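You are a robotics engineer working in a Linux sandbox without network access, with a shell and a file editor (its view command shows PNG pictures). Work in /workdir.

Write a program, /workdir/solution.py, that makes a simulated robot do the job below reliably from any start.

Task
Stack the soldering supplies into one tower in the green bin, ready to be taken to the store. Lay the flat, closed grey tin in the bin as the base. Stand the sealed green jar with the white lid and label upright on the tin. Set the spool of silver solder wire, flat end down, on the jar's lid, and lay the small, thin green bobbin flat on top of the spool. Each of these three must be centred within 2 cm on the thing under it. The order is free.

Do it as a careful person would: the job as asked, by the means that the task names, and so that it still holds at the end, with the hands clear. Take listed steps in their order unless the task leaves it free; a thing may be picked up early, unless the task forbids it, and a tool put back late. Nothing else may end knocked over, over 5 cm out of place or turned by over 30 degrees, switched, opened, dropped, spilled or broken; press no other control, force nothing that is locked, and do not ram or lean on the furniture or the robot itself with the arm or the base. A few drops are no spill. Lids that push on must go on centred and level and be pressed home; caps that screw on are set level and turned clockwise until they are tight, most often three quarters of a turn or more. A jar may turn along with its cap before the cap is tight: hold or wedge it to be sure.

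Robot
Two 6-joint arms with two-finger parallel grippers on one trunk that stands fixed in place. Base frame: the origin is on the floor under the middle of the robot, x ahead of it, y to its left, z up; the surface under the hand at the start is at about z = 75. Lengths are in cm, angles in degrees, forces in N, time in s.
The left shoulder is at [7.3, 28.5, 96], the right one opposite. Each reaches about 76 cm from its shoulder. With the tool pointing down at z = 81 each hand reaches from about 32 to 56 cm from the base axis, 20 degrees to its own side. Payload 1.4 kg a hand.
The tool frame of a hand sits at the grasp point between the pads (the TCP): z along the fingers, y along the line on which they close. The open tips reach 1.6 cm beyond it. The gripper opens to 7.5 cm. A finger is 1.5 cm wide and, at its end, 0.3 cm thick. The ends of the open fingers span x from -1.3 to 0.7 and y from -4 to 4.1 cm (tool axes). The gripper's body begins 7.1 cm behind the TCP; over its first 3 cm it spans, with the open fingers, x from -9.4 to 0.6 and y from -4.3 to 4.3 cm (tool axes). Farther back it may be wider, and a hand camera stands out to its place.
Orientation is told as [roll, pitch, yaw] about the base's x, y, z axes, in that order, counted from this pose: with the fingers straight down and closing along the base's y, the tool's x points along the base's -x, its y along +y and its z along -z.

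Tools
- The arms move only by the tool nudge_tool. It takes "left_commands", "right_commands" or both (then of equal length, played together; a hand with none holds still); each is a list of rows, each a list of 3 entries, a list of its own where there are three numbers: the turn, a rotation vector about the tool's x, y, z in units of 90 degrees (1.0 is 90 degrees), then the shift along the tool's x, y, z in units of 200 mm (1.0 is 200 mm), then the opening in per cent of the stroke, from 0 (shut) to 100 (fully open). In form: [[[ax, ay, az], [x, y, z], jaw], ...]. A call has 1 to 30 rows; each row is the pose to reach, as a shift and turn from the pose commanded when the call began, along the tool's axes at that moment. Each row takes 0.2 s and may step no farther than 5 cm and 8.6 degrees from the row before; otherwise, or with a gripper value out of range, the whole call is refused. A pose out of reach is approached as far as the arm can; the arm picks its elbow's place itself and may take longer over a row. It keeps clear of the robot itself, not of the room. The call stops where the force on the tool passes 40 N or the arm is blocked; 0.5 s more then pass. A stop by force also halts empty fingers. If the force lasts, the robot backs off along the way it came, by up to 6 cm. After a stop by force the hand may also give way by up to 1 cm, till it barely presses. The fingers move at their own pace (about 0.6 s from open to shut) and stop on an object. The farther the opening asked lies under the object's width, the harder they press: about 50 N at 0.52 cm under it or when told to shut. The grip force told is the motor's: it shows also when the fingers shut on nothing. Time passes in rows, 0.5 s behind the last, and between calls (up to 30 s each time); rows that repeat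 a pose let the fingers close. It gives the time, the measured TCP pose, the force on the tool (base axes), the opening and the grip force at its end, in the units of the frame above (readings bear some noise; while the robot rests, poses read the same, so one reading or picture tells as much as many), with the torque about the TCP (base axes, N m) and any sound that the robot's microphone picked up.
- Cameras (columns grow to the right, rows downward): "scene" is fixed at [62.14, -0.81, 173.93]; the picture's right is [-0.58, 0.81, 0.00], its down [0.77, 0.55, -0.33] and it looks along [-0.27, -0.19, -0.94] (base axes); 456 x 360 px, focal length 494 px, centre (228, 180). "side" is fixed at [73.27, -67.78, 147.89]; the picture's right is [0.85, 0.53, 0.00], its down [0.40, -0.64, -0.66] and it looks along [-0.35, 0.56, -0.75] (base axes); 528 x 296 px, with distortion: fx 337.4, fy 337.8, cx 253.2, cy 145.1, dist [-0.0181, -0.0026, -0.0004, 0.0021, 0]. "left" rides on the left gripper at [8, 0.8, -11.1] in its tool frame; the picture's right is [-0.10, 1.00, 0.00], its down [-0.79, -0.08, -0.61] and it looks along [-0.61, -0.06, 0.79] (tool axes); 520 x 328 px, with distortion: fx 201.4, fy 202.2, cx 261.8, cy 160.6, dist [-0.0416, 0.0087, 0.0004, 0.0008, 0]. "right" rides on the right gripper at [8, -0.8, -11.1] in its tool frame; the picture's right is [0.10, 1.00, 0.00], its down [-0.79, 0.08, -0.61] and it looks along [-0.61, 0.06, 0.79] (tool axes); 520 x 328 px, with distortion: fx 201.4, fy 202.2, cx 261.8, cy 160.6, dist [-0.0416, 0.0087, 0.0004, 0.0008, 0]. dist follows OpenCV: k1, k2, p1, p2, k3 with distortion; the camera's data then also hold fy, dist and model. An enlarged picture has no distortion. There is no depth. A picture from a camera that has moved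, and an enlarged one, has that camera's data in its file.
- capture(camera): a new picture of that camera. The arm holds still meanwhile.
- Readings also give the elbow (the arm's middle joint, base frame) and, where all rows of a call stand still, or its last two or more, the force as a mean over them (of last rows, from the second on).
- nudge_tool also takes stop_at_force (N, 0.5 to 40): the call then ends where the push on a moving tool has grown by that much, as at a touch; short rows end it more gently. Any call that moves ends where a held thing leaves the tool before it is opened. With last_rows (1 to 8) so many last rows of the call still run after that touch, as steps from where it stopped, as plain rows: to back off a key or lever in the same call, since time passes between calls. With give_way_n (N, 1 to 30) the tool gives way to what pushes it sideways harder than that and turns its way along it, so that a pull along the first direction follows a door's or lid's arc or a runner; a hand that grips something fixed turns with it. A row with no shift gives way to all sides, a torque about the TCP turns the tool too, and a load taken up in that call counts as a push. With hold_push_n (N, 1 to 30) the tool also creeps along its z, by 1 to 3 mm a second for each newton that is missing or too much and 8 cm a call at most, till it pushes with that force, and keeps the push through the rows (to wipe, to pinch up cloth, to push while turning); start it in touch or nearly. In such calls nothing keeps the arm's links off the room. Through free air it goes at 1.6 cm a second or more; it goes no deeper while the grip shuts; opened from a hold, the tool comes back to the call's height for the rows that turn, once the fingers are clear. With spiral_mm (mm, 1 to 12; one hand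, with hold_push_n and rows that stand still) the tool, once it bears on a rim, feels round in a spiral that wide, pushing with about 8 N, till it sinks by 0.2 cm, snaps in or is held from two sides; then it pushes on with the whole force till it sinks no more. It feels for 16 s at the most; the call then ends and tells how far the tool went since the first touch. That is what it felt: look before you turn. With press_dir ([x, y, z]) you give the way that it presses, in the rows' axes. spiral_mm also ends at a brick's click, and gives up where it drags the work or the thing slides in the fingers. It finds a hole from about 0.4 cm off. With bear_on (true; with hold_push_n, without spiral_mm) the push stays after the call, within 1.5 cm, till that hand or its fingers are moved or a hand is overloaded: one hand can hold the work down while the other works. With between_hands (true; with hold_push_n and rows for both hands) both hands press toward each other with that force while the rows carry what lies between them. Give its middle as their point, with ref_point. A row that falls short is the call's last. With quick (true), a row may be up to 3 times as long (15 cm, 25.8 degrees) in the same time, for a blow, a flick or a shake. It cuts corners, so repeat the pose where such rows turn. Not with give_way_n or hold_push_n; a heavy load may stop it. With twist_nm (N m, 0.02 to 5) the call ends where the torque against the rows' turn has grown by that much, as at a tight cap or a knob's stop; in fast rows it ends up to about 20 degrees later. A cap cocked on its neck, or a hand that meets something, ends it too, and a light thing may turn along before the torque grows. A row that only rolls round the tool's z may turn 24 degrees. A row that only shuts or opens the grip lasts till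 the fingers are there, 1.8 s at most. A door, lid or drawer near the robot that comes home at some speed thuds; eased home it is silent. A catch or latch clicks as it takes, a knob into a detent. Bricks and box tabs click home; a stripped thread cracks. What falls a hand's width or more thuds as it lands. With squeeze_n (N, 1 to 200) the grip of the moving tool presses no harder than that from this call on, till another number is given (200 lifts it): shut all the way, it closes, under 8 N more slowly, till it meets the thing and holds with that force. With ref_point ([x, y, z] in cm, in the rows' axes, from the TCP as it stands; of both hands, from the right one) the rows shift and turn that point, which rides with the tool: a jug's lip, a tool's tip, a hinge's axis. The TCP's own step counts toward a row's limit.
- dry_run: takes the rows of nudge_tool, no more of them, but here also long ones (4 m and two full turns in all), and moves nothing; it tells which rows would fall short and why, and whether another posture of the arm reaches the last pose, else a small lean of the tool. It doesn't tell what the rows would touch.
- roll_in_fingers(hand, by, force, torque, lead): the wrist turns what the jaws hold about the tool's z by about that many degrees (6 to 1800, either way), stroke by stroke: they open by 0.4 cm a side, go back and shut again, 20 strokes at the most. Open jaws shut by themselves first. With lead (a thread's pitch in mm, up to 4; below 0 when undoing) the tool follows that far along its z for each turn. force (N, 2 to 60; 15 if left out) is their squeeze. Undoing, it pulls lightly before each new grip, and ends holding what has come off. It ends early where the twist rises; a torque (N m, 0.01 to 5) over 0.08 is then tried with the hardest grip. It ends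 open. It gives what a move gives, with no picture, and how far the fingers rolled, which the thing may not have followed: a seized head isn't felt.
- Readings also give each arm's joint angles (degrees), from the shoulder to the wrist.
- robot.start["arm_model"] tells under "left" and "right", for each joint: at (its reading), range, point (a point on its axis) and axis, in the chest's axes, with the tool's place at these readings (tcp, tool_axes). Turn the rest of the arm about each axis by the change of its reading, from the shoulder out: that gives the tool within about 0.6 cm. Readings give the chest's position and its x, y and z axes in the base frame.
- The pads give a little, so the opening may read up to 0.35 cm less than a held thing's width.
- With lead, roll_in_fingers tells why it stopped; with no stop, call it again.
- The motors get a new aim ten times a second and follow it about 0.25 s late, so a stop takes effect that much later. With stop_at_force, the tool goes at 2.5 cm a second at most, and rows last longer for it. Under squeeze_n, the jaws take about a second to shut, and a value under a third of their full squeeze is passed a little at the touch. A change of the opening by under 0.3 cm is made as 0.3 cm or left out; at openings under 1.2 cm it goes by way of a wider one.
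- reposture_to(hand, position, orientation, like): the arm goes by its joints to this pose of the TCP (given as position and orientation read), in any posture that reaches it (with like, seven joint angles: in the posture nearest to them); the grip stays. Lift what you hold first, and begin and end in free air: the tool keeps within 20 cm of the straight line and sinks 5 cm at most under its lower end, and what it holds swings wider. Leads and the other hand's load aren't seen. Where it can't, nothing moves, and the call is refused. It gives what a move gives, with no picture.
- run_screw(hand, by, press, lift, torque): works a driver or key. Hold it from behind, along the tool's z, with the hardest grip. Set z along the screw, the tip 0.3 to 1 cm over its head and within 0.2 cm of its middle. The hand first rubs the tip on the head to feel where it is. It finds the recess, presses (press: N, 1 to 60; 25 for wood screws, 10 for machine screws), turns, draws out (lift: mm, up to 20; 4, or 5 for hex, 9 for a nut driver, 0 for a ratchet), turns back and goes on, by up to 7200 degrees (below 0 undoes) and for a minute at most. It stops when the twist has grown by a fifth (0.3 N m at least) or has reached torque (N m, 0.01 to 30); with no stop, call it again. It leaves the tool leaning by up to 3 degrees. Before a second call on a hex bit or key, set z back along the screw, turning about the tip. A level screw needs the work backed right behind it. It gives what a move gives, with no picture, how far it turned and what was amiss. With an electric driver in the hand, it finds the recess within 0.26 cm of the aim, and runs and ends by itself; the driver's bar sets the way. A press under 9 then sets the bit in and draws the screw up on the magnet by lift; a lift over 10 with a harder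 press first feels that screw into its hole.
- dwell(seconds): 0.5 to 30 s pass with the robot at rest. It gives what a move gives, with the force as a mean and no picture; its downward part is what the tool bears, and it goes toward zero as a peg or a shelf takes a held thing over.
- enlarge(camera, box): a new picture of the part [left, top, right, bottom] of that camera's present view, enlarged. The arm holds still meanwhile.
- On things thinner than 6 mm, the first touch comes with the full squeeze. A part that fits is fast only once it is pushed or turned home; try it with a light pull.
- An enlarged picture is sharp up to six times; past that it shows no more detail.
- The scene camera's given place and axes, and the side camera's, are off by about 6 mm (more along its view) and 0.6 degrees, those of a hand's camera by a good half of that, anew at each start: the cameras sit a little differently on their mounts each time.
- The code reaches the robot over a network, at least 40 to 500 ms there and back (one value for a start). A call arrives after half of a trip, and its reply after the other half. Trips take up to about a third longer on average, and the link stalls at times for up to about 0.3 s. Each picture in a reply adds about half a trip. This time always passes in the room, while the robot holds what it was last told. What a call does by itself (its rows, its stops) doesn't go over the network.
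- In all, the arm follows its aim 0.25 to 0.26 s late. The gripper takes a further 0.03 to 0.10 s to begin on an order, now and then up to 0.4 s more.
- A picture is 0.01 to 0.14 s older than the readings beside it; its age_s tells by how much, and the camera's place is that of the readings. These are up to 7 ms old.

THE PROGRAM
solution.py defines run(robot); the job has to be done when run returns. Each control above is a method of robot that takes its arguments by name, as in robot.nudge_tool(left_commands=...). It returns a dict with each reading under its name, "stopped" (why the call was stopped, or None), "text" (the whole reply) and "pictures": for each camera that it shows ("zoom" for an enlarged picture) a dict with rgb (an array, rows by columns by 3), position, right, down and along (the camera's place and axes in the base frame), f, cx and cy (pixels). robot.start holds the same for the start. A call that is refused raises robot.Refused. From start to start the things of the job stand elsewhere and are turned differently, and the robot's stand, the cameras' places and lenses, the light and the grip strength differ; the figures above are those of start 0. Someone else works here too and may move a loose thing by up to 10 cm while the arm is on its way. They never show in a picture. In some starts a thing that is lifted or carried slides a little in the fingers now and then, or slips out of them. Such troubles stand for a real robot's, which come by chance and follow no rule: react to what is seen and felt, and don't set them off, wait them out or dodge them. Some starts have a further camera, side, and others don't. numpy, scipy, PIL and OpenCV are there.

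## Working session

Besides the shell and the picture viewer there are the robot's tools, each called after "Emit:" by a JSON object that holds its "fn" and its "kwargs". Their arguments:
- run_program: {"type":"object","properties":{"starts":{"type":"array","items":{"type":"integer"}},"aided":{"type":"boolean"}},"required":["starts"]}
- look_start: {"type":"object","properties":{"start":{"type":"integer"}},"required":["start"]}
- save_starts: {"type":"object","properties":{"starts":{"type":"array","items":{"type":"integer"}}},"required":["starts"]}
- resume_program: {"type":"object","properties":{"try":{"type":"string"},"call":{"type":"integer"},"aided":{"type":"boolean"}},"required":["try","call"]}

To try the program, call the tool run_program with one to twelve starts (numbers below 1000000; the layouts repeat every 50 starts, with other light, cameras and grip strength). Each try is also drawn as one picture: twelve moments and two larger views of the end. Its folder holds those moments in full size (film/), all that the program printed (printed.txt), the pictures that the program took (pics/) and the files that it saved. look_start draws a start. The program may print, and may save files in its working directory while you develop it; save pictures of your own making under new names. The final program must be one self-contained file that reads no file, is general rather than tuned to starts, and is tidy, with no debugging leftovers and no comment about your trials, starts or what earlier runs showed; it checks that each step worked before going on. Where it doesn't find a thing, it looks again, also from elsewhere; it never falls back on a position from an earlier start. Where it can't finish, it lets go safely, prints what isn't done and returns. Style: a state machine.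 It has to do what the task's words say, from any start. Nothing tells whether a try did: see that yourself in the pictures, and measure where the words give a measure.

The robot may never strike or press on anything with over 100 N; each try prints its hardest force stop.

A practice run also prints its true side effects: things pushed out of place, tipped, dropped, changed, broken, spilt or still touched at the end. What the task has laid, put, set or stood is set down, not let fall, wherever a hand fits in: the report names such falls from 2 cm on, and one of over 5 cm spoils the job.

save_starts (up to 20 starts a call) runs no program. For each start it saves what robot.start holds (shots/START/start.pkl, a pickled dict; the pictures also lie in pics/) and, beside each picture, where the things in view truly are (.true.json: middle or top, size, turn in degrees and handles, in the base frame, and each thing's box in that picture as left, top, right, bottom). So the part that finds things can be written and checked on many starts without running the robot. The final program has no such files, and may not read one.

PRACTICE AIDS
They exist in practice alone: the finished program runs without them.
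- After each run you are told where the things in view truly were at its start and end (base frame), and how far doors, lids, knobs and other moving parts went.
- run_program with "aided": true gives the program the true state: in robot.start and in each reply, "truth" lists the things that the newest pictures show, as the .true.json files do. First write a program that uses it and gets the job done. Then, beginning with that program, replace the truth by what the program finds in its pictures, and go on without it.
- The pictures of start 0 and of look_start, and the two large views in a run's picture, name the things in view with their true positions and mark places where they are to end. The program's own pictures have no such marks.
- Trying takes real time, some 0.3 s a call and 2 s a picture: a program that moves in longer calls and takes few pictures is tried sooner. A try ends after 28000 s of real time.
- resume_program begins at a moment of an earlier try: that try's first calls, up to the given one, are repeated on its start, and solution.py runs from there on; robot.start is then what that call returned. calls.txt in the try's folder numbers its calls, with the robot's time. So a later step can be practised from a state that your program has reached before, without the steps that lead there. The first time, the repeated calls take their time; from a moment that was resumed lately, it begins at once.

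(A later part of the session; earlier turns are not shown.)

```bash
cd /workdir && for s in 508 520 543; do echo == $s; tac runs/039_start$s/debug.txt | sed '/DROPPED/q' | tac | grep -E "look|^\[" | sed -E 's/ e[-+][0-9.]+,[-+][0-9.]+//g; s/look \[[^]]*\] \[[^]]*\]//' | cut -c1-170; done; for s in 526; do echo == $s; awk '/DROPPED/{p=1} p' runs/039_start$s/debug.txt | grep -E "look|^[^ ]" | sed -E 's/look \[[^]]*\] \[[^]]*\]//' | cut -c1-200 | head -24; done
```

```text
== 508
  #152  bin m0.89 s0.6 | tra m1.00 s1.0 | tin m0.88 s0.5 | jar m0.83 s0.7 | spo m0.97 s1.0
  #155  bin m0.96 s1.0 | tra m1.00 s1.0 | tin? m0.00 s0.5 | jar? m0.00 s0.4 | spo m0.85 s1.0
  #155  bin m0.96 s0.6 | tra m1.00 s1.0 | tin? m0.00 s0.2 | jar? m0.00 s0.6 | spo m0.78 s0.9
  #157  bin m0.99 s0.7 | tin? m0.00 s0.2 | jar? m0.00 s0.7 | spo m0.91 s0.9
  #159  bin m0.99 s0.6 | jar? m0.00 s0.4 | spo m0.92 s0.3
  #161  bin m1.00 s0.2 | tra m0.74 s0.3 | tin? m0.00 s0.1 | jar? m0.00 s0.3
  #163  bin m0.96 s0.8 | tra m0.86 s0.5 | tin? m0.00 s0.4 | jar? m0.00 s0.3 | spo m0.97 s0.5 | bob m0.87 s0.5
[survey -> CHOOSE] t=240 cpu=16 front 20.0 bin[50.  12.8 75. ] tra[44.5 48.3 75. ] tin[48.8 12.7 75.4] jar[48.6 13.1 76.8] spo[48.5 13.1 83.1] bob[48.1 11.8 87.1] mounts 
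  #166  bin m0.97 s1.0 | tra m1.00 s1.0 | tin? m0.00 s0.5 | jar? m0.00 s0.4 | spo? m0.00 s0.8 | bob? m0.52 s1.0
  #166  bin m0.97 s0.6 | tra m1.00 s1.0 | tin? m0.00 s0.2 | jar? m0.00 s0.7 | spo? m0.00 s0.6 | bob m0.74 s1.0
[inspect -> FINISH] t=245 cpu=17 tin[48.8 12.7 75.4]  jar[48.6 13.1 76.8]  spo[48.5 13.1 83.1]  bob[48.1 11.8 87.1]
== 520
  #102  bin m0.95 s0.8 | tra m1.00 s0.8 | tin? m0.00 s0.4 | jar? m0.00 s0.7 | spo m0.95 s1.0
  #105  bin m0.90 s1.0 | tra m1.00 s0.7 | tin? m0.00 s0.5 | jar? m0.00 s0.8 | spo m0.84 s1.0
  #105  bin m0.82 s0.3 | tra m1.00 s0.2 | spo m0.93 s0.5 | bob m0.70 s0.6
[survey -> CHOOSE] t=188 cpu=7 front 29.5 bin[ 59.9 -13.7  75. ] tra[55.2 22.  75. ] tin[ 58.4 -13.6  75.4] jar[ 58.5 -13.7  76.8] spo[ 58.4 -13.8  83.1] bob[ 58.1 -13.2 
  #107  bin m0.90 s1.0 | tra m1.00 s0.7 | tin? m0.00 s0.5 | jar? m0.00 s0.8 | spo? m0.00 s0.8 | bob? m0.51 s1.0
  #107  bin m0.82 s0.3 | tra m1.00 s0.2 | spo? m0.00 s0.3 | bob? m0.52 s0.9
  #109  bin m0.96 s0.9 | tra m1.00 s0.9 | tin m0.82 s0.4 | jar? m0.00 s0.5 | spo m0.93 s0.7 | bob? m0.43 s1.0
  #111  bin m0.94 s0.7 | tra m1.00 s0.9 | tin? m0.00 s0.4 | jar? m0.00 s0.6 | spo m0.94 s0.7 | bob m0.78 s0.7
[inspect -> FINISH] t=197 cpu=8 tin[ 58.4 -13.6  75.4]  jar[ 58.6 -13.6  76.8]  spo[ 58.4 -13.8  83.1]  bob[ 57.9 -14.2  87.1]
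== 543
  #100  bin m0.95 s0.9 | tra m0.84 s0.8 | tin? m0.00 s0.3 | jar? m0.00 s0.4 | spo m0.93 s1.0
  #103  bin m0.93 s1.0 | tra m1.00 s1.0 | tin? m0.00 s0.3 | jar? m0.00 s0.7 | spo m0.82 s1.0
  #103  bin m0.81 s0.6 | tra m1.00 s0.2 | tin? m0.00 s0.2 | jar? m0.00 s0.6 | spo m0.91 s1.0
  #105  bin m0.91 s0.7 | tin? m0.00 s0.1 | jar m0.88 s0.8 | spo m0.92 s1.0
  #107  bin m0.78 s0.4 | tin? m0.00 s0.2 | jar m0.85 s0.4 | spo m0.93 s0.3
  #109  bin m1.00 s0.6 | tra m0.85 s0.5 | tin? m0.00 s0.4 | jar m0.80 s0.7 | spo m0.92 s0.9
  #111  bin m0.83 s0.8 | tra m1.00 s1.0 | tin? m0.00 s0.3 | jar? m0.00 s0.4 | spo m0.96 s1.0
  #113  bin? m0.00 s0.1
  #115  
  #118  bin m0.79 s0.8 | tra m1.00 s0.5 | tin? m0.00 s0.3 | jar? m0.00 s0.8 | spo m0.95 s0.9
  #120  bin m0.85 s0.4 | tin? m0.00 s0.2 | jar? m0.00 s0.6 | spo m0.92 s0.4
  #122  bin m0.95 s0.6 | tra m1.00 s0.4 | tin m0.88 s0.5 | jar? m0.00 s0.8 | spo m0.87 s0.9
  #124  bin m0.87 s0.7 | tin? m0.00 s0.5 | jar? m0.00 s0.7 | spo m0.97 s1.0
  #126  bin m0.89 s0.2 | tra m1.00 s0.6
  #128  tra m1.00 s0.4
[survey -> CHOOSE] t=191 cpu=11 front 18.5 bin[41.3  1.1 75. ] tra[36.2 36.8 75. ] tin[41.4  1.4 75.4] jar[41.5  1.3 76.8] spo[41.4  0.9 83.1] mounts [[7.94, 0.38, -11.2]
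  #131  bin m0.94 s1.0 | tra m1.00 s1.0 | tin? m0.00 s0.4 | jar? m0.00 s0.7 | spo m0.82 s1.0
  #131  bin m0.81 s0.6 | tra m1.00 s0.2 | tin? m0.00 s0.2 | jar? m0.00 s0.6 | spo m0.92 s1.0
  #133  bin m0.84 s0.7 | tra m1.00 s0.3 | tin? m0.00 s0.3 | jar? m0.00 s0.6 | spo m0.96 s1.0
  #135  bin m0.79 s0.5 | tin? m0.00 s0.2 | jar m0.91 s0.7 | spo m0.97 s0.8 | bob m0.75 s0.9
[survey -> CHOOSE] t=200 cpu=12 front 18.5 bin[41.2  1.1 75. ] tra[36.2 36.8 75. ] tin[41.4  1.3 75.4] jar[41.4  1.2 76.8] spo[41.4  1.  83.1] bob[41.6 -0.4 87.1] mounts 
  #138  bin m0.94 s1.0 | tra m1.00 s1.0 | tin? m0.00 s0.4 | jar? m0.00 s0.7 | spo? m0.00 s0.8 | bob m0.58 s1.0
  #138  bin m0.84 s0.5 | tra m1.00 s0.2 | tin? m0.00 s0.1 | jar? m0.00 s0.6 | spo? m0.00 s0.7 | bob m0.59 s0.7
[inspect -> FINISH] t=204 cpu=12 tin[41.4  1.3 75.4]  jar[41.4  1.2 76.8]  spo[41.4  1.  83.1]  bob[41.6 -0.4 87.1]
== 526
DROPPED 49 jar [-3.5  0.1] tin[56.2, 18.5, 76.1] t0 jar[47.9, 18.1, 78.4] t0 spool[36.6, 31.5, 77.0] t0 bobbin[37.1, -9.6, 75.4] t0 bin[54.5, 17.3, 78.0] t0
CARRY: dropped
  #54  bin m0.99 s0.7 e-0.5,-0.7 | tra? m0.00 s0.1 | tin m0.94 s1.0 e-0.5,-0.8
  #57  bin m0.92 s1.0 | spo m0.68 s1.0 e-0.7,-1.0 | bob m0.95 s1.0 e-0.5,-0.7 | tra m0.77 s1.0 | tin m1.00 s1.0 e-0.8,-0.9 | jar m0.91 s0.9 e-0.6,-1.0
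  #57  bin m0.96 s0.8 | spo m0.67 s1.0 e-0.7,-1.0 | bob m0.95 s1.0 e-0.5,-0.8 | tra m0.80 s1.0 | tin m0.99 s0.9 e-0.8,-0.9 | jar m0.79 s1.0 e-0.7,-0.9
[survey -> CHOOSE] t=107 cpu=5 front 23.8 bin[54.  16.6 75. ] spo[35.5 30.6 75. ] bob[ 36.2 -10.4  75. ] tra[49.4 48.5 75. ] tin[55.7 17.7 75.4] jar[47.2 17.2 75.4] mounts [[7.81, 0.69, -10.52], [7.71
left hand, jar: set it on the tower
[choose -> APPROACH] t=107 cpu=6 cost 8.9 take [ 47.  17.  79. -77.  30.   0.] leave [55. 18. 80. 16. 30.  0.]
  #59  bin m0.85 s0.8 e-0.6,-0.7 | bob m0.94 s0.2 e-0.7,-0.7 | tin m0.94 s0.8 e-0.7,-1.0 | jar m0.96 s0.9 e-0.6,-0.9
  #62  bin m0.97 s0.8 e-0.6,-0.8 | bob? m0.00 s0.1 e-0.7,-0.7 | tin m0.96 s0.8 e-0.7,-0.9 | jar m0.92 s0.9 e-0.6,-0.9
  #69  bin? m0.36 s0.5 e-0.2,-8.4 | tra m0.89 s0.2 | tin? m0.22 s0.7 e+2.4,-8.5 | HELD m0.78 tilt1 e-0.5,-0.5,+0.4 tt0
  #72  bin? m0.16 s0.4 e-0.1,-7.6 | tra? m0.45 s0.3 | tin? m0.19 s0.8 e+2.8,-7.5 | HELD m0.85 tilt0 e-0.4,-0.5,+0.4 tt0
SET_DOWN: the jar came to rest -1.1 cm from the height expected
  #80  bin? m0.12 s0.4 e+0.8,-8.0 | tra? m0.35 s0.4 | tin? m0.40 s0.7 e+3.7,-8.1 | HELD m0.92 tilt5 e+0.0,-0.0,+0.5 tt4
  #82  bin? m0.20 s0.5 e+0.1,-7.8 | tra m0.87 s0.2 | tin? m0.21 s0.8 e+2.8,-8.0 | HELD m0.89 tilt2 e+0.2,-0.2,+0.4 tt3
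  #85  bin? m0.24 s0.5 e-0.9,-7.8 | tra? m0.85 s0.2 | tin? m0.24 s0.8 e+1.7,-8.0 | HELD m0.92 tilt3 e+0.1,-0.3,+0.2 tt2
SET_DOWN: the jar came to rest -1.3 cm from the height expected
  #94  bin? m0.10 s0.5 e+2.2,-7.9 | tra? m0.43 s0.2 | tin? m0.54 s0.4 e+5.3,-7.9 | HELD m0.88 tilt6 e+0.0,-0.2,+0.3 tt4
  #96  bin? m0.28 s0.3 e-0.6,+7.5 | tin? m0.00 s0.1 e+1.8,+7.1 | HELD m0.82 tilt8 e+0.2,-0.8,+0.4 tt6
  #99  bin? m0.56 s0.2 e-4.1,+8.9 | HELD m0.87 tilt5 e-0.0,-0.9,+0.3 tt6
SET_DOWN: the jar came to rest +0.9 cm from the height expected
RECOVER: the jar has left the fingers
  #110  bin? m0.71 s0.1 e-3.4,+9.0 | jar m0.96 s0.8 e-0.3,-0.9
  #113  bin m0.92 s1.0 | spo m0.67 s1.0 e-0.8,-0.7 | bob m0.95 s1.0 e-0.6,-0.4 | tra m0.78 s1.0 | tin m0.98 s0.9 e-0.6,-0.4 | jar m0.89 s1.0 e-0.7,-0.3
```

```bash
cd /workdir && ls && wc -l src/*.py && cat build.sh && diff -rq src src_v5
```

```text
bias.pkl
bias2.pkl
build.sh
close.pkl
dev.py
ed.py
edge.pkl
ends.py
fixed.pkl
kin0.py
mc0.txt
mc0b.txt
mc1.txt
mc2.txt
mc3.txt
meas.py
mk_bias.py
mk_held.py
mk_top.py
pics
plan0.txt
plan1.txt
plan2.txt
plan5.txt
plan_new.txt
q.pkl
replay.py
rshow.py
runs
shots
show.py
sm.sh
solution.py
solution_v3.py
solution_v4.py
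src
src_v1
src_v2
src_v3
src_v4
src_v5
start0
t_19.py
t_bias.py
t_close.py
t_dry.py
t_dry2.py
t_e.py
t_edge.py
t_edge2.py
t_env.py
t_far.py
t_fing.py
t_fixed.py
t_hand.py
t_held.py
t_lag.py
t_mc.py
t_moves.py
t_obs.py
t_one.py
t_plan.py
t_prof.py
t_q.py
t_right.py
t_seq.py
t_slide.py
t_slip.py
t_tidy.py
t_top.py
t_where.py
t_width.py
util.py
   135 src/a_geom.py
   323 src/b_shapes.py
   354 src/c_vision.py
    96 src/d_arm.py
   568 src/e_plan.py
   213 src/f_hand.py
   158 src/g_bench.py
   429 src/h_job.py
    59 src/x_debug.py
    20 src/x_exp10.py
    22 src/x_exp2.py
    22 src/x_exp3.py
    17 src/x_exp4.py
    18 src/x_exp5.py
    46 src/x_exp6.py
     9 src/x_exp7.py
    10 src/x_exp8.py
     2 src/x_exp9.py
    30 src/x_probe.py
  2531 total
#!/bin/sh
cd /workdir
if [ "$1" = final ]; then cat src/[a-w]_*.py > solution.py; else cat src/[a-w]_*.py src/x_debug.py $1 > solution.py; fi
python3 -c "import ast;ast.parse(open('solution.py').read())" && wc -l solution.py
Only in src: x_exp10.py
```

```bash
cd /workdir && cat src/g_bench.py
```

```text
# ---------------------------------------------------------------------------
# Keeping track of the things
# ---------------------------------------------------------------------------

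SEARCH_AREA = np.array([[15.0, -55.0], [88.0, 70.0]])
STRAY = 12.0  # how far from its known place a thing is looked for at once
PLAIN_EDGE = 15.0  # so many cm of the bench's front edge must show
CLOSE_UP = 45.0  # from farther off, the little that shows of a covered thing is easily mistaken


def front_edge_votes(view, xs):
    """How much of a line at each x looks like the bench's front edge, where its warm white meets the floor's grey."""
    points = grid(xs, np.arange(-60, 60), [BENCH_Z]).reshape(len(xs), -1, 3)
    usable, warmth = 1.0, 0.0
    for side in (-1, 1):
        pixels = view.project(points + [0.6 * side, 0, 0])
        usable = usable * view.sample(view.clear * view.features["pale"], pixels)
        warmth = warmth + side * np.log(view.sample(view.rgb, pixels) + 0.05) @ [1, 0, -1]
    return np.convolve(((usable > 0.9) * ramp(warmth, 0.02, 0.07)).sum(1), np.ones(3) / 3, "same")


class Bench(Layout):
    """The layout as far as the pictures have shown it."""

    edge_xs = np.arange(12.0, 36, 0.25)

    def __init__(self, hands):
        super().__init__(hands, Furniture(PLATFORM_FRONT), {})
        self.edge_strength = 0.0  # how plainly the bench's front edge has shown at best

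    def find_furniture(self, views):
        """Places the bench by its front edge in the fixed cameras' pictures, and marks in them what the shelf hides."""
        votes = sum(front_edge_votes(view, self.edge_xs) for view in views)
        strength = votes.max() - np.median(votes)
        if strength > max(self.edge_strength, PLAIN_EDGE):
            self.furniture, self.edge_strength = Furniture(self.edge_xs[votes.argmax()]), strength
        if self.edge_strength:
            shelf = self.furniture.front + np.array([SHELF_SETBACK, BENCH_DEPTH])
            for view, y in itertools.product(views, range(-80, 80, 10)):
                view.blank(grid(shelf, [y, y + 10], SHELF_HEIGHTS), 1)

    def rest_height(self, shape, place):
        """The height at which a thing seen at about this place must be standing."""
        heights = [BENCH_Z + (BIN.floor if shape in TOWER and self.in_bin(place) else 0.0)]
        heights += [self.things[s].place[2] + s.height for s in self.under(place + UP) if s is not shape]
        return max(heights) if shape in TOWER else BENCH_Z

    def search(self, view, shape, doubt, others):
        """The most convincing sight of a shape round its known place, on the bench or on the tower; or None."""
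        known = self.things.get(shape) or self.things.get(shape.twin)
        area = known.place[:2] + [[-STRAY], [STRAY]] if known else SEARCH_AREA
        if shape in TOPPLED:
            found = view.toppled_candidates(shape, *area, others)
        else:
            found = view.candidates(shape, BENCH_Z, *area, 3)
        for below in self.without(shape, BIN, TRAY, *TOPPLED).things.values():
            if shape in TOWER and self.in_bin(below.place):
                found += view.candidates(shape, below.place[2] + below.shape.height, *below.place[:2] + [[-3], [3]], 1)
        best, least = None, 0.33
        for score, pose in found:
            body = view.fit(shape, pose, doubt, others, 1.6 * shape.search[0])
            merit = body.match * view.colour_match(body, others) * np.sqrt(score) * ramp(body.shown, 0.1, 0.6)
            taken = any(other.shape in LOOSE and shape in LOOSE and other.match > 0.6
                        and body.place[2] < other.place[2] + other.shape.height - 0.7
                        and other.covers(view.eye, body.middle[None])[0] for other in others)
            if body.match > 0.62 and merit > least and not taken and (shape not in LOOSE or body.closeness > 0.45):
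                best, least = body, merit
        return best

    def sight(self, view, camera_doubt, pivot, seek, extra):
        """The things as this picture shows them: each looked for where it is known to be, then round about.

        A thing that is not known to stand is also looked for on its side.
        """
        shift, turn = camera_doubt
        seen, others = {}, [*self.things.values(), *extra]
        for shape, known in self.things.items():
            off = np.hypot(shift, np.radians(turn) * np.linalg.norm(known.place - pivot))
            aside = np.hypot(off, known.doubt)
            doubt = (aside, aside, off, turn, turn, turn + 30 * known.doubt / shape.radius)
            seen[shape] = view.fit(shape, known.pose, doubt, others, min(1.3 * aside, 1.5))
            if shape in TOPPLED:
                body, turned = seen[shape], Body(shape, seen[shape].pose @ upright([0, 0, 0], 180))
                body.match *= view.colour_match(turned, others) <= 1.6 * view.colour_match(body, others) + 0.1
        for shape in [BIN, TRAY, *TOWER, *(s for s in TOPPLED if s.twin not in self.things)]:
            forms, body = {shape, shape.twin}, seen.get(shape) or seen.get(shape.twin)
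            if body and self.over(shape):
                body.match *= body.match > 0.8 and np.linalg.norm(body.place - view.eye) < CLOSE_UP
                continue
            if (body and body.match > 0.72) or not (forms & set(seek) or (body and body.shown > 0.4)):
                continue
            others = [b if b.match > 0.6 else self.things[s] for s, b in seen.items() if s not in forms] + list(extra)
            found = self.search(view, shape, (0.5, 0.5, max(shift, 0.3 * turn), turn, turn, 8), others)
            if found and (not body or found.match > body.match + 0.08):
                seen.pop(shape.twin, None)
                seen[shape] = found
        return seen

    def observe(self, view, camera_doubt, pivot, seek=(), riding=()):
        """Brings the known places up to date from a picture; `riding` are bodies that move with the camera.

        Returns how each thing looked, and the twist about the pivot by which the camera's pose was off.
        """
        shift, turn = camera_doubt
        total = np.zeros(6)
        twist = view.rough_turn(self.things.values(), pivot, 2.2 * turn) if turn > 1.5 else total
        for _ in range(3):
            total = total + twist
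            for rider in [view, *riding]:
                rider.pose = nudged(twist, pivot) @ rider.pose
            seen = self.sight(view, (shift, min(turn, 1.5)), pivot, seek, riding)
            bodies = sorted((b for b in seen.values() if b.confirmed), key=lambda b: (b.shape is not BIN, b.place[2]))
            twist, changes, doubts = self.reconcile(bodies, camera_doubt, pivot, total)
            if (abs(twist / TWIST_UNITS) < [0.7, 0.7, 0.7, 1.2, 1.2, 1.2]).all():
                break
        for body, change, doubt in zip(bodies, changes, doubts):
            shape, pose = body.shape, twisted(body.pose, change)
            yaw = wrap(yaw_of(pose), shape.period or 360)
            pose = upright([*pose[:2, 3], self.rest_height(shape, pose[:3, 3])], yaw)
            if shape is BIN and BIN in self.things:
                self.things = self.after(BIN, pose).things
            self.things.pop(shape.twin, None)
            self.things[shape] = Body(shape, pose, doubt)
        return seen, total + twist

    def reconcile(self, bodies, camera_doubt, pivot, camera_moved):
        """Shares out the differences between seen and known poses among the camera and the things.

        All things stand upright at known heights; one that seems far from its place is taken to have moved.
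        """
        count = len(bodies)
        expected, spread = np.zeros((count + 1, 6)), np.zeros((count + 1, 6))
        expected[0], spread[0] = -camera_moved, np.repeat(camera_doubt, 3) * TWIST_UNITS
        links = np.zeros((count, 6, count + 1, 6))
        for i, body in enumerate(bodies, 1):
            shape, place = body.shape, body.place
            known = self.things.get(shape) or Body(shape, body.pose, 10.0)
            expected[i] = [*(known.place - place)[:2], self.rest_height(shape, place) - place[2],
                           *np.cross(body.pose[:3, 2], UP)[:2], np.radians(shape.turn_to(body.pose, known.pose))]
            spread[i] = [known.doubt, known.doubt, 0.05, 0.005, 0.005, known.doubt / shape.radius]
            links[i - 1, :, i], links[i - 1, :, 0] = np.eye(6), -np.eye(6)
            links[i - 1, :3, 0, 3:] = np.cross(np.eye(3), place - pivot)
        links = links.reshape(count, 6, -1) if count else []
        variance, belief = spread ** 2, np.ones(count)
        for _ in range(5):
            weight, pull = np.diag(1 / variance.ravel()), (expected / variance).ravel()
            for body, link, share in zip(bodies, links, belief):
                weight += share * link.T @ body.weight @ link
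                pull += share * link.T @ body.pull
            covariance = np.linalg.inv(weight)
            solution = (covariance @ pull).reshape(-1, 6)
            misses = [link @ solution.ravel() for link in links]
            belief = [1 / (1 + miss @ body.weight @ miss / 8) for body, miss in zip(bodies, misses)]
            variance[1:] = spread[1:] ** 2 + (solution - expected)[1:] ** 2 * [0.5, 0.5, 0, 0, 0, 0.5]
        doubts = np.sqrt(np.diag(covariance).reshape(-1, 6)[1:, :2].mean(1))
        return solution[0], solution[1:], np.clip(doubts + 0.05, 0.15, 1.2)
```

```bash
cd /workdir && cat src/h_job.py
```

```text
# ---------------------------------------------------------------------------
# The job, as a state machine
# ---------------------------------------------------------------------------

OFF_CENTRE, OFF_CENTRE_LADEN = 1.5, 1.8  # a thing farther off the middle of the one under it is set down again
FIXED_CAMERA_DOUBT = (0.7, 0.6)
SWEEP = [(45, 25), (62, 20), (32, 12), (50, -5), (42, 42), (60, 40)]  # places to look at, y toward a hand's own side
DRAG_PRESS = 2.5  # so far under the tin's lid the command of a soft arm lies to press with some newtons
MOST_ATTEMPTS, WINDING_UP = 50, 10  # moves and mishaps allowed for the job, and then for leaving it in order
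MOST_DEAD_ENDS = 3  # so often in a row it looks again when it finds nothing to do


class State(enum.Enum):
    SURVEY = enum.auto()
    CHOOSE = enum.auto()
    RECONSIDER = enum.auto()
    APPROACH = enum.auto()
    GRASP = enum.auto()
    CARRY = enum.auto()
    SET_DOWN = enum.auto()
    RAKE = enum.auto()
    DRAG = enum.auto()
    SLIDE = enum.auto()
    CHECK = enum.auto()
    INSPECT = enum.auto()
    RECOVER = enum.auto()
    FINISH = enum.auto()


def confirmed(seen):
    return [shape for shape, body in seen.items() if body.confirmed]


class Job:
    """Each state is the method of its name, which returns the next state."""

    def __init__(self, robot):
        self.robot = robot
        self.hands = [Hand(robot, "left"), Hand(robot, "right")]
        self.bench = Bench(self.hands)
        self.fixed_cameras = [name for name in ("scene", "side") if name in robot.start["pictures"]]
        self.tints = {}
        self.move, self.level = None, 0
        self.bin_way = np.zeros(3)  # how far the robot has slid the bin
        self.attempts, self.mishaps_of_move, self.dead_ends = 0, 0, 0

    def run(self):
        state = State.SURVEY
        while state is not State.FINISH and self.attempts < MOST_ATTEMPTS + WINDING_UP:
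            try:
                state = getattr(self, state.name.lower())()
            except (Trouble, self.robot.Refused) as trouble:
                print(f"{state.name}: {trouble}")
                self.attempts += 1
                self.mishaps_of_move += 1
                state = State.RECOVER
        self.finish()

    # -- what is known --------------------------------------------------------

    @property
    def things(self):
        return self.bench.things

    def missing(self):
        return [shape for shape in [BIN, *TOWER] if shape not in self.things and shape.twin not in self.things]

    def nearest_hand(self, place):
        return min(self.hands, key=lambda hand: hand.distance(place))

    def height(self):
        """How many things stand properly in the tower."""
        for level, shape in enumerate(TOWER):
            if shape not in self.things or not self.bench.in_bin(self.things[shape].place):
                return level
            place = self.things[shape].place
            off = np.hypot(*(place - self.things[TOWER[level - 1]].place)[:2]) if level else 0.0
            most = OFF_CENTRE_LADEN if self.bench.over(shape) else OFF_CENTRE
            if abs(place[2] - tower_z(level)) > 0.2 or off > most:
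                return level
        return len(TOWER)

    def strayed(self, move, way, turn):
        """Whether a move's thing is no longer where the move was planned for."""
        pose = self.things[move.shape].pose
        turned = not move.shape.round and abs(move.shape.turn_to(pose, move.origin)) > turn
        return turned or gap_between(pose, move.origin)[0] > way or self.height() != self.level

    # -- looking --------------------------------------------------------------

    def blank_arms(self, view, hands):
        corners = unit(grid([-1, 0, 1], [-1, 0, 1], [-1, 0, 1]))
        for hand in hands:
            for centre, radius in zip(*hand.spheres()):
                if radius > 0.6 and local(view.pose, centre)[2] > radius:
                    view.blank(centre + radius * corners, 1)

    def look_from_above(self):
        """Looks with the fixed cameras, which only overrule a hand's camera where a thing has clearly moved."""
        exact = {shape: body for shape, body in self.things.items() if body.doubt < 0.4}
        views = [View(self.robot.capture(camera=camera)["pictures"][camera]) for camera in self.fixed_cameras]
        for view in views:
            self.blank_arms(view, self.hands)
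        self.bench.find_furniture(views)
        found = []
        for view in views:
            found += confirmed(self.bench.observe(view, FIXED_CAMERA_DOUBT, view.eye, [BIN, TRAY, *TOWER])[0])
        for shape, body in exact.items():
            if shape in self.things and gap_between(body.pose, self.things[shape].pose)[0] < 2.0:
                self.things[shape] = body
        return found

    def look(self, hand, seek=()):
        """Takes a picture with a hand's camera, and learns from it where the hand, its load and the things are."""
        view = hand.view(self.tints.get(hand))
        self.tints[hand] = view.tint
        held = [hand.examine_load(view)] if hand.load else []
        for body in held:
            body.pose = hand.pose @ hand.grip
        view.pose = hand.pose @ view.pose
        self.blank_arms(view, [other for other in self.hands if other is not hand])
        seen, twist = self.bench.observe(view, hand.doubt, hand.pose[:3, 3], seek, held)
        if confirmed(seen):
            hand.correct(twist)
        return seen

    def look_over(self, hand, place):
        """Looks from high up at the bench round a place."""
        bearing, distance = hand.bearing(place), hand.distance(place)
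        over = hand.base + np.clip(distance - 5, 27, 47) * heading(bearing) - 8 * UP
        self.use(hand)
        self.go(hand, self.bench.vantage(hand, spots_at(over, bearing, 8 + 20 * ramp(distance, 45, 70)), 4))
        return self.look(hand, [BIN, TRAY, *TOWER])

    def look_for(self, hand, shape, spot, lift):
        """Makes sure of a thing from so far over a spot, else from high up; what is not to be seen is forgotten."""
        place = self.things[shape].place
        self.go(hand, self.bench.vantage(hand, spot, lift))
        if shape not in confirmed(self.look(hand, [shape])) and shape not in confirmed(self.look_over(hand, place)):
            self.things.pop(shape, None)
            hand.bad_spots.append(spot)
            raise Trouble(f"the {shape.name} is not where it was expected")

    # -- moving ---------------------------------------------------------------

    def go(self, hand, spot):
        route = self.bench.route(hand, spot)
        if route is None:
            hand.bad_spots.append(spot)
            raise Trouble(f"no clear way for the {hand.name} hand")
        hand.follow(route, 2.0 if hand.load else 3.0)

    def park(self, hand):
        if not hand.parked:
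            self.go(hand, spots_at([26, 50 * hand.side, 95], 35 * hand.side, 5))
            hand.parked = True

    def use(self, hand):
        for other in self.hands:
            if other is not hand:
                self.park(other)

    def lower(self, hand, spot, heights):
        """Comes down over a spot in stages, each of which makes up for what the last fell short."""
        for height in heights:
            hand.go_on(displaced(spot, height * UP), 0.9)
            if hand.pose[2, 3] > spot[2] + height + 2.0:
                hand.bad_spots.append(spot)
                raise Trouble(f"something holds the {hand.name} hand up")

    def let_go(self, hand, shape):
        """Opens and rises; fingertips that reach down to what bears the thing open only a little."""
        hand.load = None
        hand.set_jaws(opening_for(shape) if shape.tip else shape.width + 0.8)
        hand.shift((lift_over(shape, BENCH_Z) + 0.5) * UP)

    # -- states ---------------------------------------------------------------

    def survey(self):
        """Finds the bin and the things, and each hand's errors against them."""
        for hand in sorted(self.hands, key=lambda hand: -hand.side * hand.pose[1, 3]):
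            self.park(hand)
        self.look_from_above()
        for hand in self.hands:
            if hand.checked_at is None:
                places = [body.place for shape, body in self.things.items() if shape is not TRAY]
                self.look_over(hand, np.mean(places or [[50, 0, BENCH_Z]], axis=0))
        for hand, (x, y) in itertools.product(self.hands[::-1], SWEEP):
            if self.missing() or hand.checked_at is None or hand.mount is None:
                self.look_over(hand, np.array([x, (y - 5 * self.dead_ends) * hand.side, BENCH_Z]))
        return State.CHOOSE

    def choose(self):
        """Plans the next move: for the tower as long as there is hope, and at last for the bin's way back."""
        self.attempts += 1
        self.move, self.level, self.mishaps_of_move = None, self.height(), 0
        if self.attempts < MOST_ATTEMPTS and self.level < len(TOWER):
            self.move = self.building_move()
            if not self.move:
                return State.RECONSIDER
        elif BIN in self.things and np.linalg.norm(self.bin_way) > BIN_PLAY:
            self.move = cheapest(self.bench.slide(short * unit(self.bin_way) - self.bin_way) for short in (0, 1, 2.2))
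            if not self.move and self.dead_ends < MOST_DEAD_ENDS:
                return State.RECONSIDER
        if not self.move:
            return State.INSPECT
        self.dead_ends = 0
        print(f"{self.move.hand.name} hand, {self.move.shape.name}: {self.move.purpose.value}")
        return State.APPROACH

    def building_move(self):
        if BIN not in self.things:
            return None
        move = cheapest(self.bench.righting(shape) for shape in TOPPLED if shape in self.things)
        if move or TOWER[self.level] not in self.things:
            return move
        home = self.things[BIN].place - self.bin_way
        return self.bench.prepare_site(self.level, home) or self.bench.next_move(self.level)

    def reconsider(self):
        """With no move in sight, lets the arms go nearer to the ends of their reach and has them look anew."""
        self.dead_ends += 1
        if self.dead_ends > MOST_DEAD_ENDS:
            self.attempts, self.dead_ends = max(self.attempts, MOST_ATTEMPTS), 0
            return State.CHOOSE
        for hand in self.hands:
            hand.leeway, hand.bad_spots = min(0.4 * self.dead_ends, 1.0), []
        for shape in [*TOPPLED, *TOWER[self.level:][:1]]:
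            if shape in self.things:
                place = self.things[shape].place
                self.look_over(self.nearest_hand(place), place)
        return State.SURVEY

    def approach(self):
        """Brings the hand over the thing and checks that it is still there."""
        move, hand = self.move, self.move.hand
        self.use(hand)
        hand.jaw = opening_for(move.shape)
        self.look_for(hand, move.shape, move.take, lift_over(move.shape, move.origin[2, 3]) + 3)
        if self.strayed(move, 0.8, 6):
            return State.CHOOSE
        without_lifting = {Purpose.RAKE: State.RAKE, Purpose.DRAG: State.DRAG, Purpose.SLIDE: State.SLIDE}
        return without_lifting.get(move.purpose, State.GRASP)

    def reach(self, lift):
        """Comes down to the move's first spot with one more look on the way; False if the thing has moved."""
        move, hand = self.move, self.move.hand

        def spot():
            pose = self.things[move.shape].pose
            if move.shape.round:
                pose = upright(pose[:3, 3], yaw_of(move.origin))
            return spot_of(pose @ inverse(move.origin) @ tool_pose(move.take))

        self.go(hand, displaced(spot(), (lift + 1.0) * UP))
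        self.lower(hand, spot(), [lift - 0.3])
        body = self.look(hand, [move.shape]).get(move.shape)
        if not body or not (body.confirmed or body.shown < 0.25 or move.purpose in (Purpose.RAKE, Purpose.DRAG)):
            hand.bad_spots.append(move.take)
            raise Trouble(f"the {move.shape.name} is not under the hand")
        if self.strayed(move, 1.4, 10):
            return False
        self.lower(hand, spot(), [lift - 0.7, 0.6, 0.0])
        return True

    def grasp(self):
        """Takes the thing and lifts it."""
        move, hand, shape = self.move, self.move.hand, self.move.shape
        lift = lift_over(shape, move.origin[2, 3])
        if not self.reach(lift):
            return State.CHOOSE
        hand.set_jaws(0.0)
        if not any(-0.8 < hand.opening - width < 0.4 for width in shape.widths):
            hand.bad_spots.append(spot_of(hand.pose))
            raise Trouble(f"the jaws shut to {hand.opening:.1f} cm, which is not the {shape.name}'s width")
        pose = self.things.pop(shape).pose
        yaw = yaw_of(pose) + (0 if shape.round else wrap(spot_of(hand.pose)[3] - yaw_of(pose), 90))
        hand.load, hand.grip = shape, inverse(hand.pose) @ upright(pose[:3, 3], yaw)
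        hand.grip[1, 3] = 0.0
        if move.purpose is Purpose.RIGHT:
            hand.load, hand.grip, move.shape = shape.twin, hand.grip @ shape.lie, shape.twin
        hand.shift((max(lift if self.bench.in_bin(pose[:3, 3]) else 0, 2.5) + 0.5) * UP)
        return State.CARRY

    def leaving_spot(self):
        """Where to leave the load, by the latest news of the tower."""
        move = self.move
        if move.purpose is Purpose.STACK:
            targets = self.bench.targets(TOWER.index(move.shape))[0]
            move.target = min(targets, key=lambda pose: np.dot(gap_between(pose, move.target), [1, 0.1]),
                              default=move.target)
        spot = self.bench.leaving_spot(move)
        if spot is None:
            raise Trouble(f"no room to set the {move.shape.name} down")
        return spot

    def carry(self):
        """Brings the load over its target."""
        move, hand = self.move, self.move.hand
        self.go(hand, self.bench.vantage(hand, self.leaving_spot(), 4.5 + move.shape.tip))
        self.look(hand)
        return State.SET_DOWN

    def set_down(self):
        """Lowers the load till it is borne, and lets go."""
        move, hand, shape = self.move, self.move.hand, self.move.shape
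        lift = lift_over(TIN, move.target[2, 3])
        self.go(hand, displaced(self.leaving_spot(), (lift + 0.5) * UP))
        self.lower(hand, self.leaving_spot(), [lift - 1.0])
        self.look(hand)
        spot = self.leaving_spot()
        self.lower(hand, spot, [lift - 1.4, 1.5, 0.3] if lift > 3 else [0.9, 0.3])
        above = hand.bear_down(spot)
        if abs(above) > 0.9:
            if abs(above) < 1.8:  # unless the next picture tells otherwise, it has slid in the fingers
                hand.grip = shifted(hand.grip, -above * hand.pose[2, :3])
            raise Trouble(f"the {shape.name} came to rest {above:+.1f} cm from the height expected")
        pose = hand.pose @ hand.grip
        self.things[shape] = Body(shape, upright([*pose[:2, 3], move.target[2, 3]], yaw_of(pose)), 0.4)
        self.let_go(hand, shape)
        return State.CHECK

    def rake(self):
        """Pushes the tin with the shut fingers."""
        move, hand = self.move, self.move.hand
        hand.set_jaws(0.0)
        if not self.reach(lift_over(TIN, BENCH_Z)):
            return State.CHOOSE
        way = (move.leave - move.take)[:3]
        hand.go_on(displaced(spot_of(hand.pose), way + 0.6 * unit(way)), 0.6)
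        self.things[TIN] = Body(TIN, move.target, 1.5)
        hand.shift(4 * UP)
        return State.CHECK

    def drag(self):
        """Presses lightly on the tin with the shut fingers, and draws them back."""
        move, hand = self.move, self.move.hand
        hand.set_jaws(0.0)
        if not self.reach(1.4):
            return State.CHOOSE
        way = (move.leave - move.take)[:3]
        pressed = shifted(hand.aim, DRAG_PRESS * (0.4 * unit(way) - UP))
        hand.play([pressed, shifted(pressed, way), shifted(hand.aim, way + 3 * UP)], 0.5)
        self.things[TIN] = Body(TIN, move.target, 1.5)
        return State.CHECK

    def slide(self):
        """Slides the bin, with whatever is in it, by its wall."""
        move, hand = self.move, self.move.hand
        if not self.reach(lift_over(BIN, BENCH_Z)):
            return State.CHOOSE
        hand.set_jaws(0.0)
        if not 0.15 < hand.opening < BIN.width + 0.5:
            raise Trouble("the jaws did not shut on the bin's wall")
        start, way = spot_of(hand.pose), (move.leave - move.take)[:3]
        try:
            for shift in (1.5 * unit(way), 0.7 * way, way):
                hand.go_on(displaced(start, shift), 0.4)
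        finally:
            done = (hand.pose[:3, 3] - start[:3]) * [1, 1, 0]
            self.bin_way += done
            self.bench.things = self.bench.after(BIN, shifted(self.things[BIN].pose, done)).things
            self.things[BIN].doubt = 0.8
        self.let_go(hand, BIN)
        return State.CHECK

    def check(self):
        """Backs off and sees where the thing has come to lie."""
        move, hand = self.move, self.move.hand
        hand.jaw = STROKE
        spot = spots_at(move.leave[:3], move.leave[3], np.clip(move.leave[4], 0, 30), 0.7 * move.leave[5])
        self.look_for(hand, move.shape, spot, lift_over(move.shape, move.target[2, 3]) + 4)
        for each in self.hands:
            each.leeway = 0.0
        return State.CHOOSE

    def inspect(self):
        """With both hands clear, looks whether the tower is still as it was left."""
        for hand in self.hands:
            self.park(hand)
        top, found = TOWER[self.level - 1], self.look_from_above()
        if self.level and (top not in found or self.height() < self.level):
            place = self.things[top].place
            hand = self.nearest_hand(place)
            self.look_for(hand, top, spots_at(place, hand.bearing(place), 20), top.height + 7)
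        return State.FINISH if self.height() == self.level else State.CHOOSE

    def recover(self):
        """Gets the hands clear after a mishap; a load that is still held goes on, or else onto the bench."""
        readings = self.robot.dwell(seconds=1.5)
        for hand in (hand for hand in self.hands if not hand.parked):
            hand.take_readings(readings)
            if not hand.holding:
                hand.load = None
                hand.set_jaws(min(hand.opening + 2, STROKE))
            hand.follow(self.bench.way_out(hand), 1.0)
            if not hand.load:
                hand.set_jaws(STROKE)
            self.look(hand, [] if hand.load else TOWER)
            if hand.load:
                if self.mishaps_of_move > 1 or self.attempts >= MOST_ATTEMPTS:
                    self.move = self.bench.put_away(self.move) or self.move
                return State.CARRY
        return State.SURVEY

    def finish(self):
        """Leaves the hands empty and clear, and tells what is not done."""
        for hand in self.hands:
            if hand.holding:
                with contextlib.suppress(Trouble, self.robot.Refused):
                    hand.play([shifted(hand.aim, (BENCH_Z - hand.aim[2, 3]) * UP)], 0.4, stop_at_force=8)
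            with contextlib.suppress(Trouble, self.robot.Refused):
                if hand.load:
                    self.let_go(hand, hand.load)
                self.park(hand)
        for shape in self.missing():
            print(f"Not found: the {shape.name}.")
        for shape in TOWER[self.height():]:
            print(f"Not done: the {shape.name} is not in its place in the tower.")
        if np.linalg.norm(self.bin_way) > BIN_PLAY:
            print("Not done: the bin is not back in its place.")
        if self.height() == len(TOWER):
            print("The tower stands in the bin.")


def run(robot):
    Job(robot).run()
```

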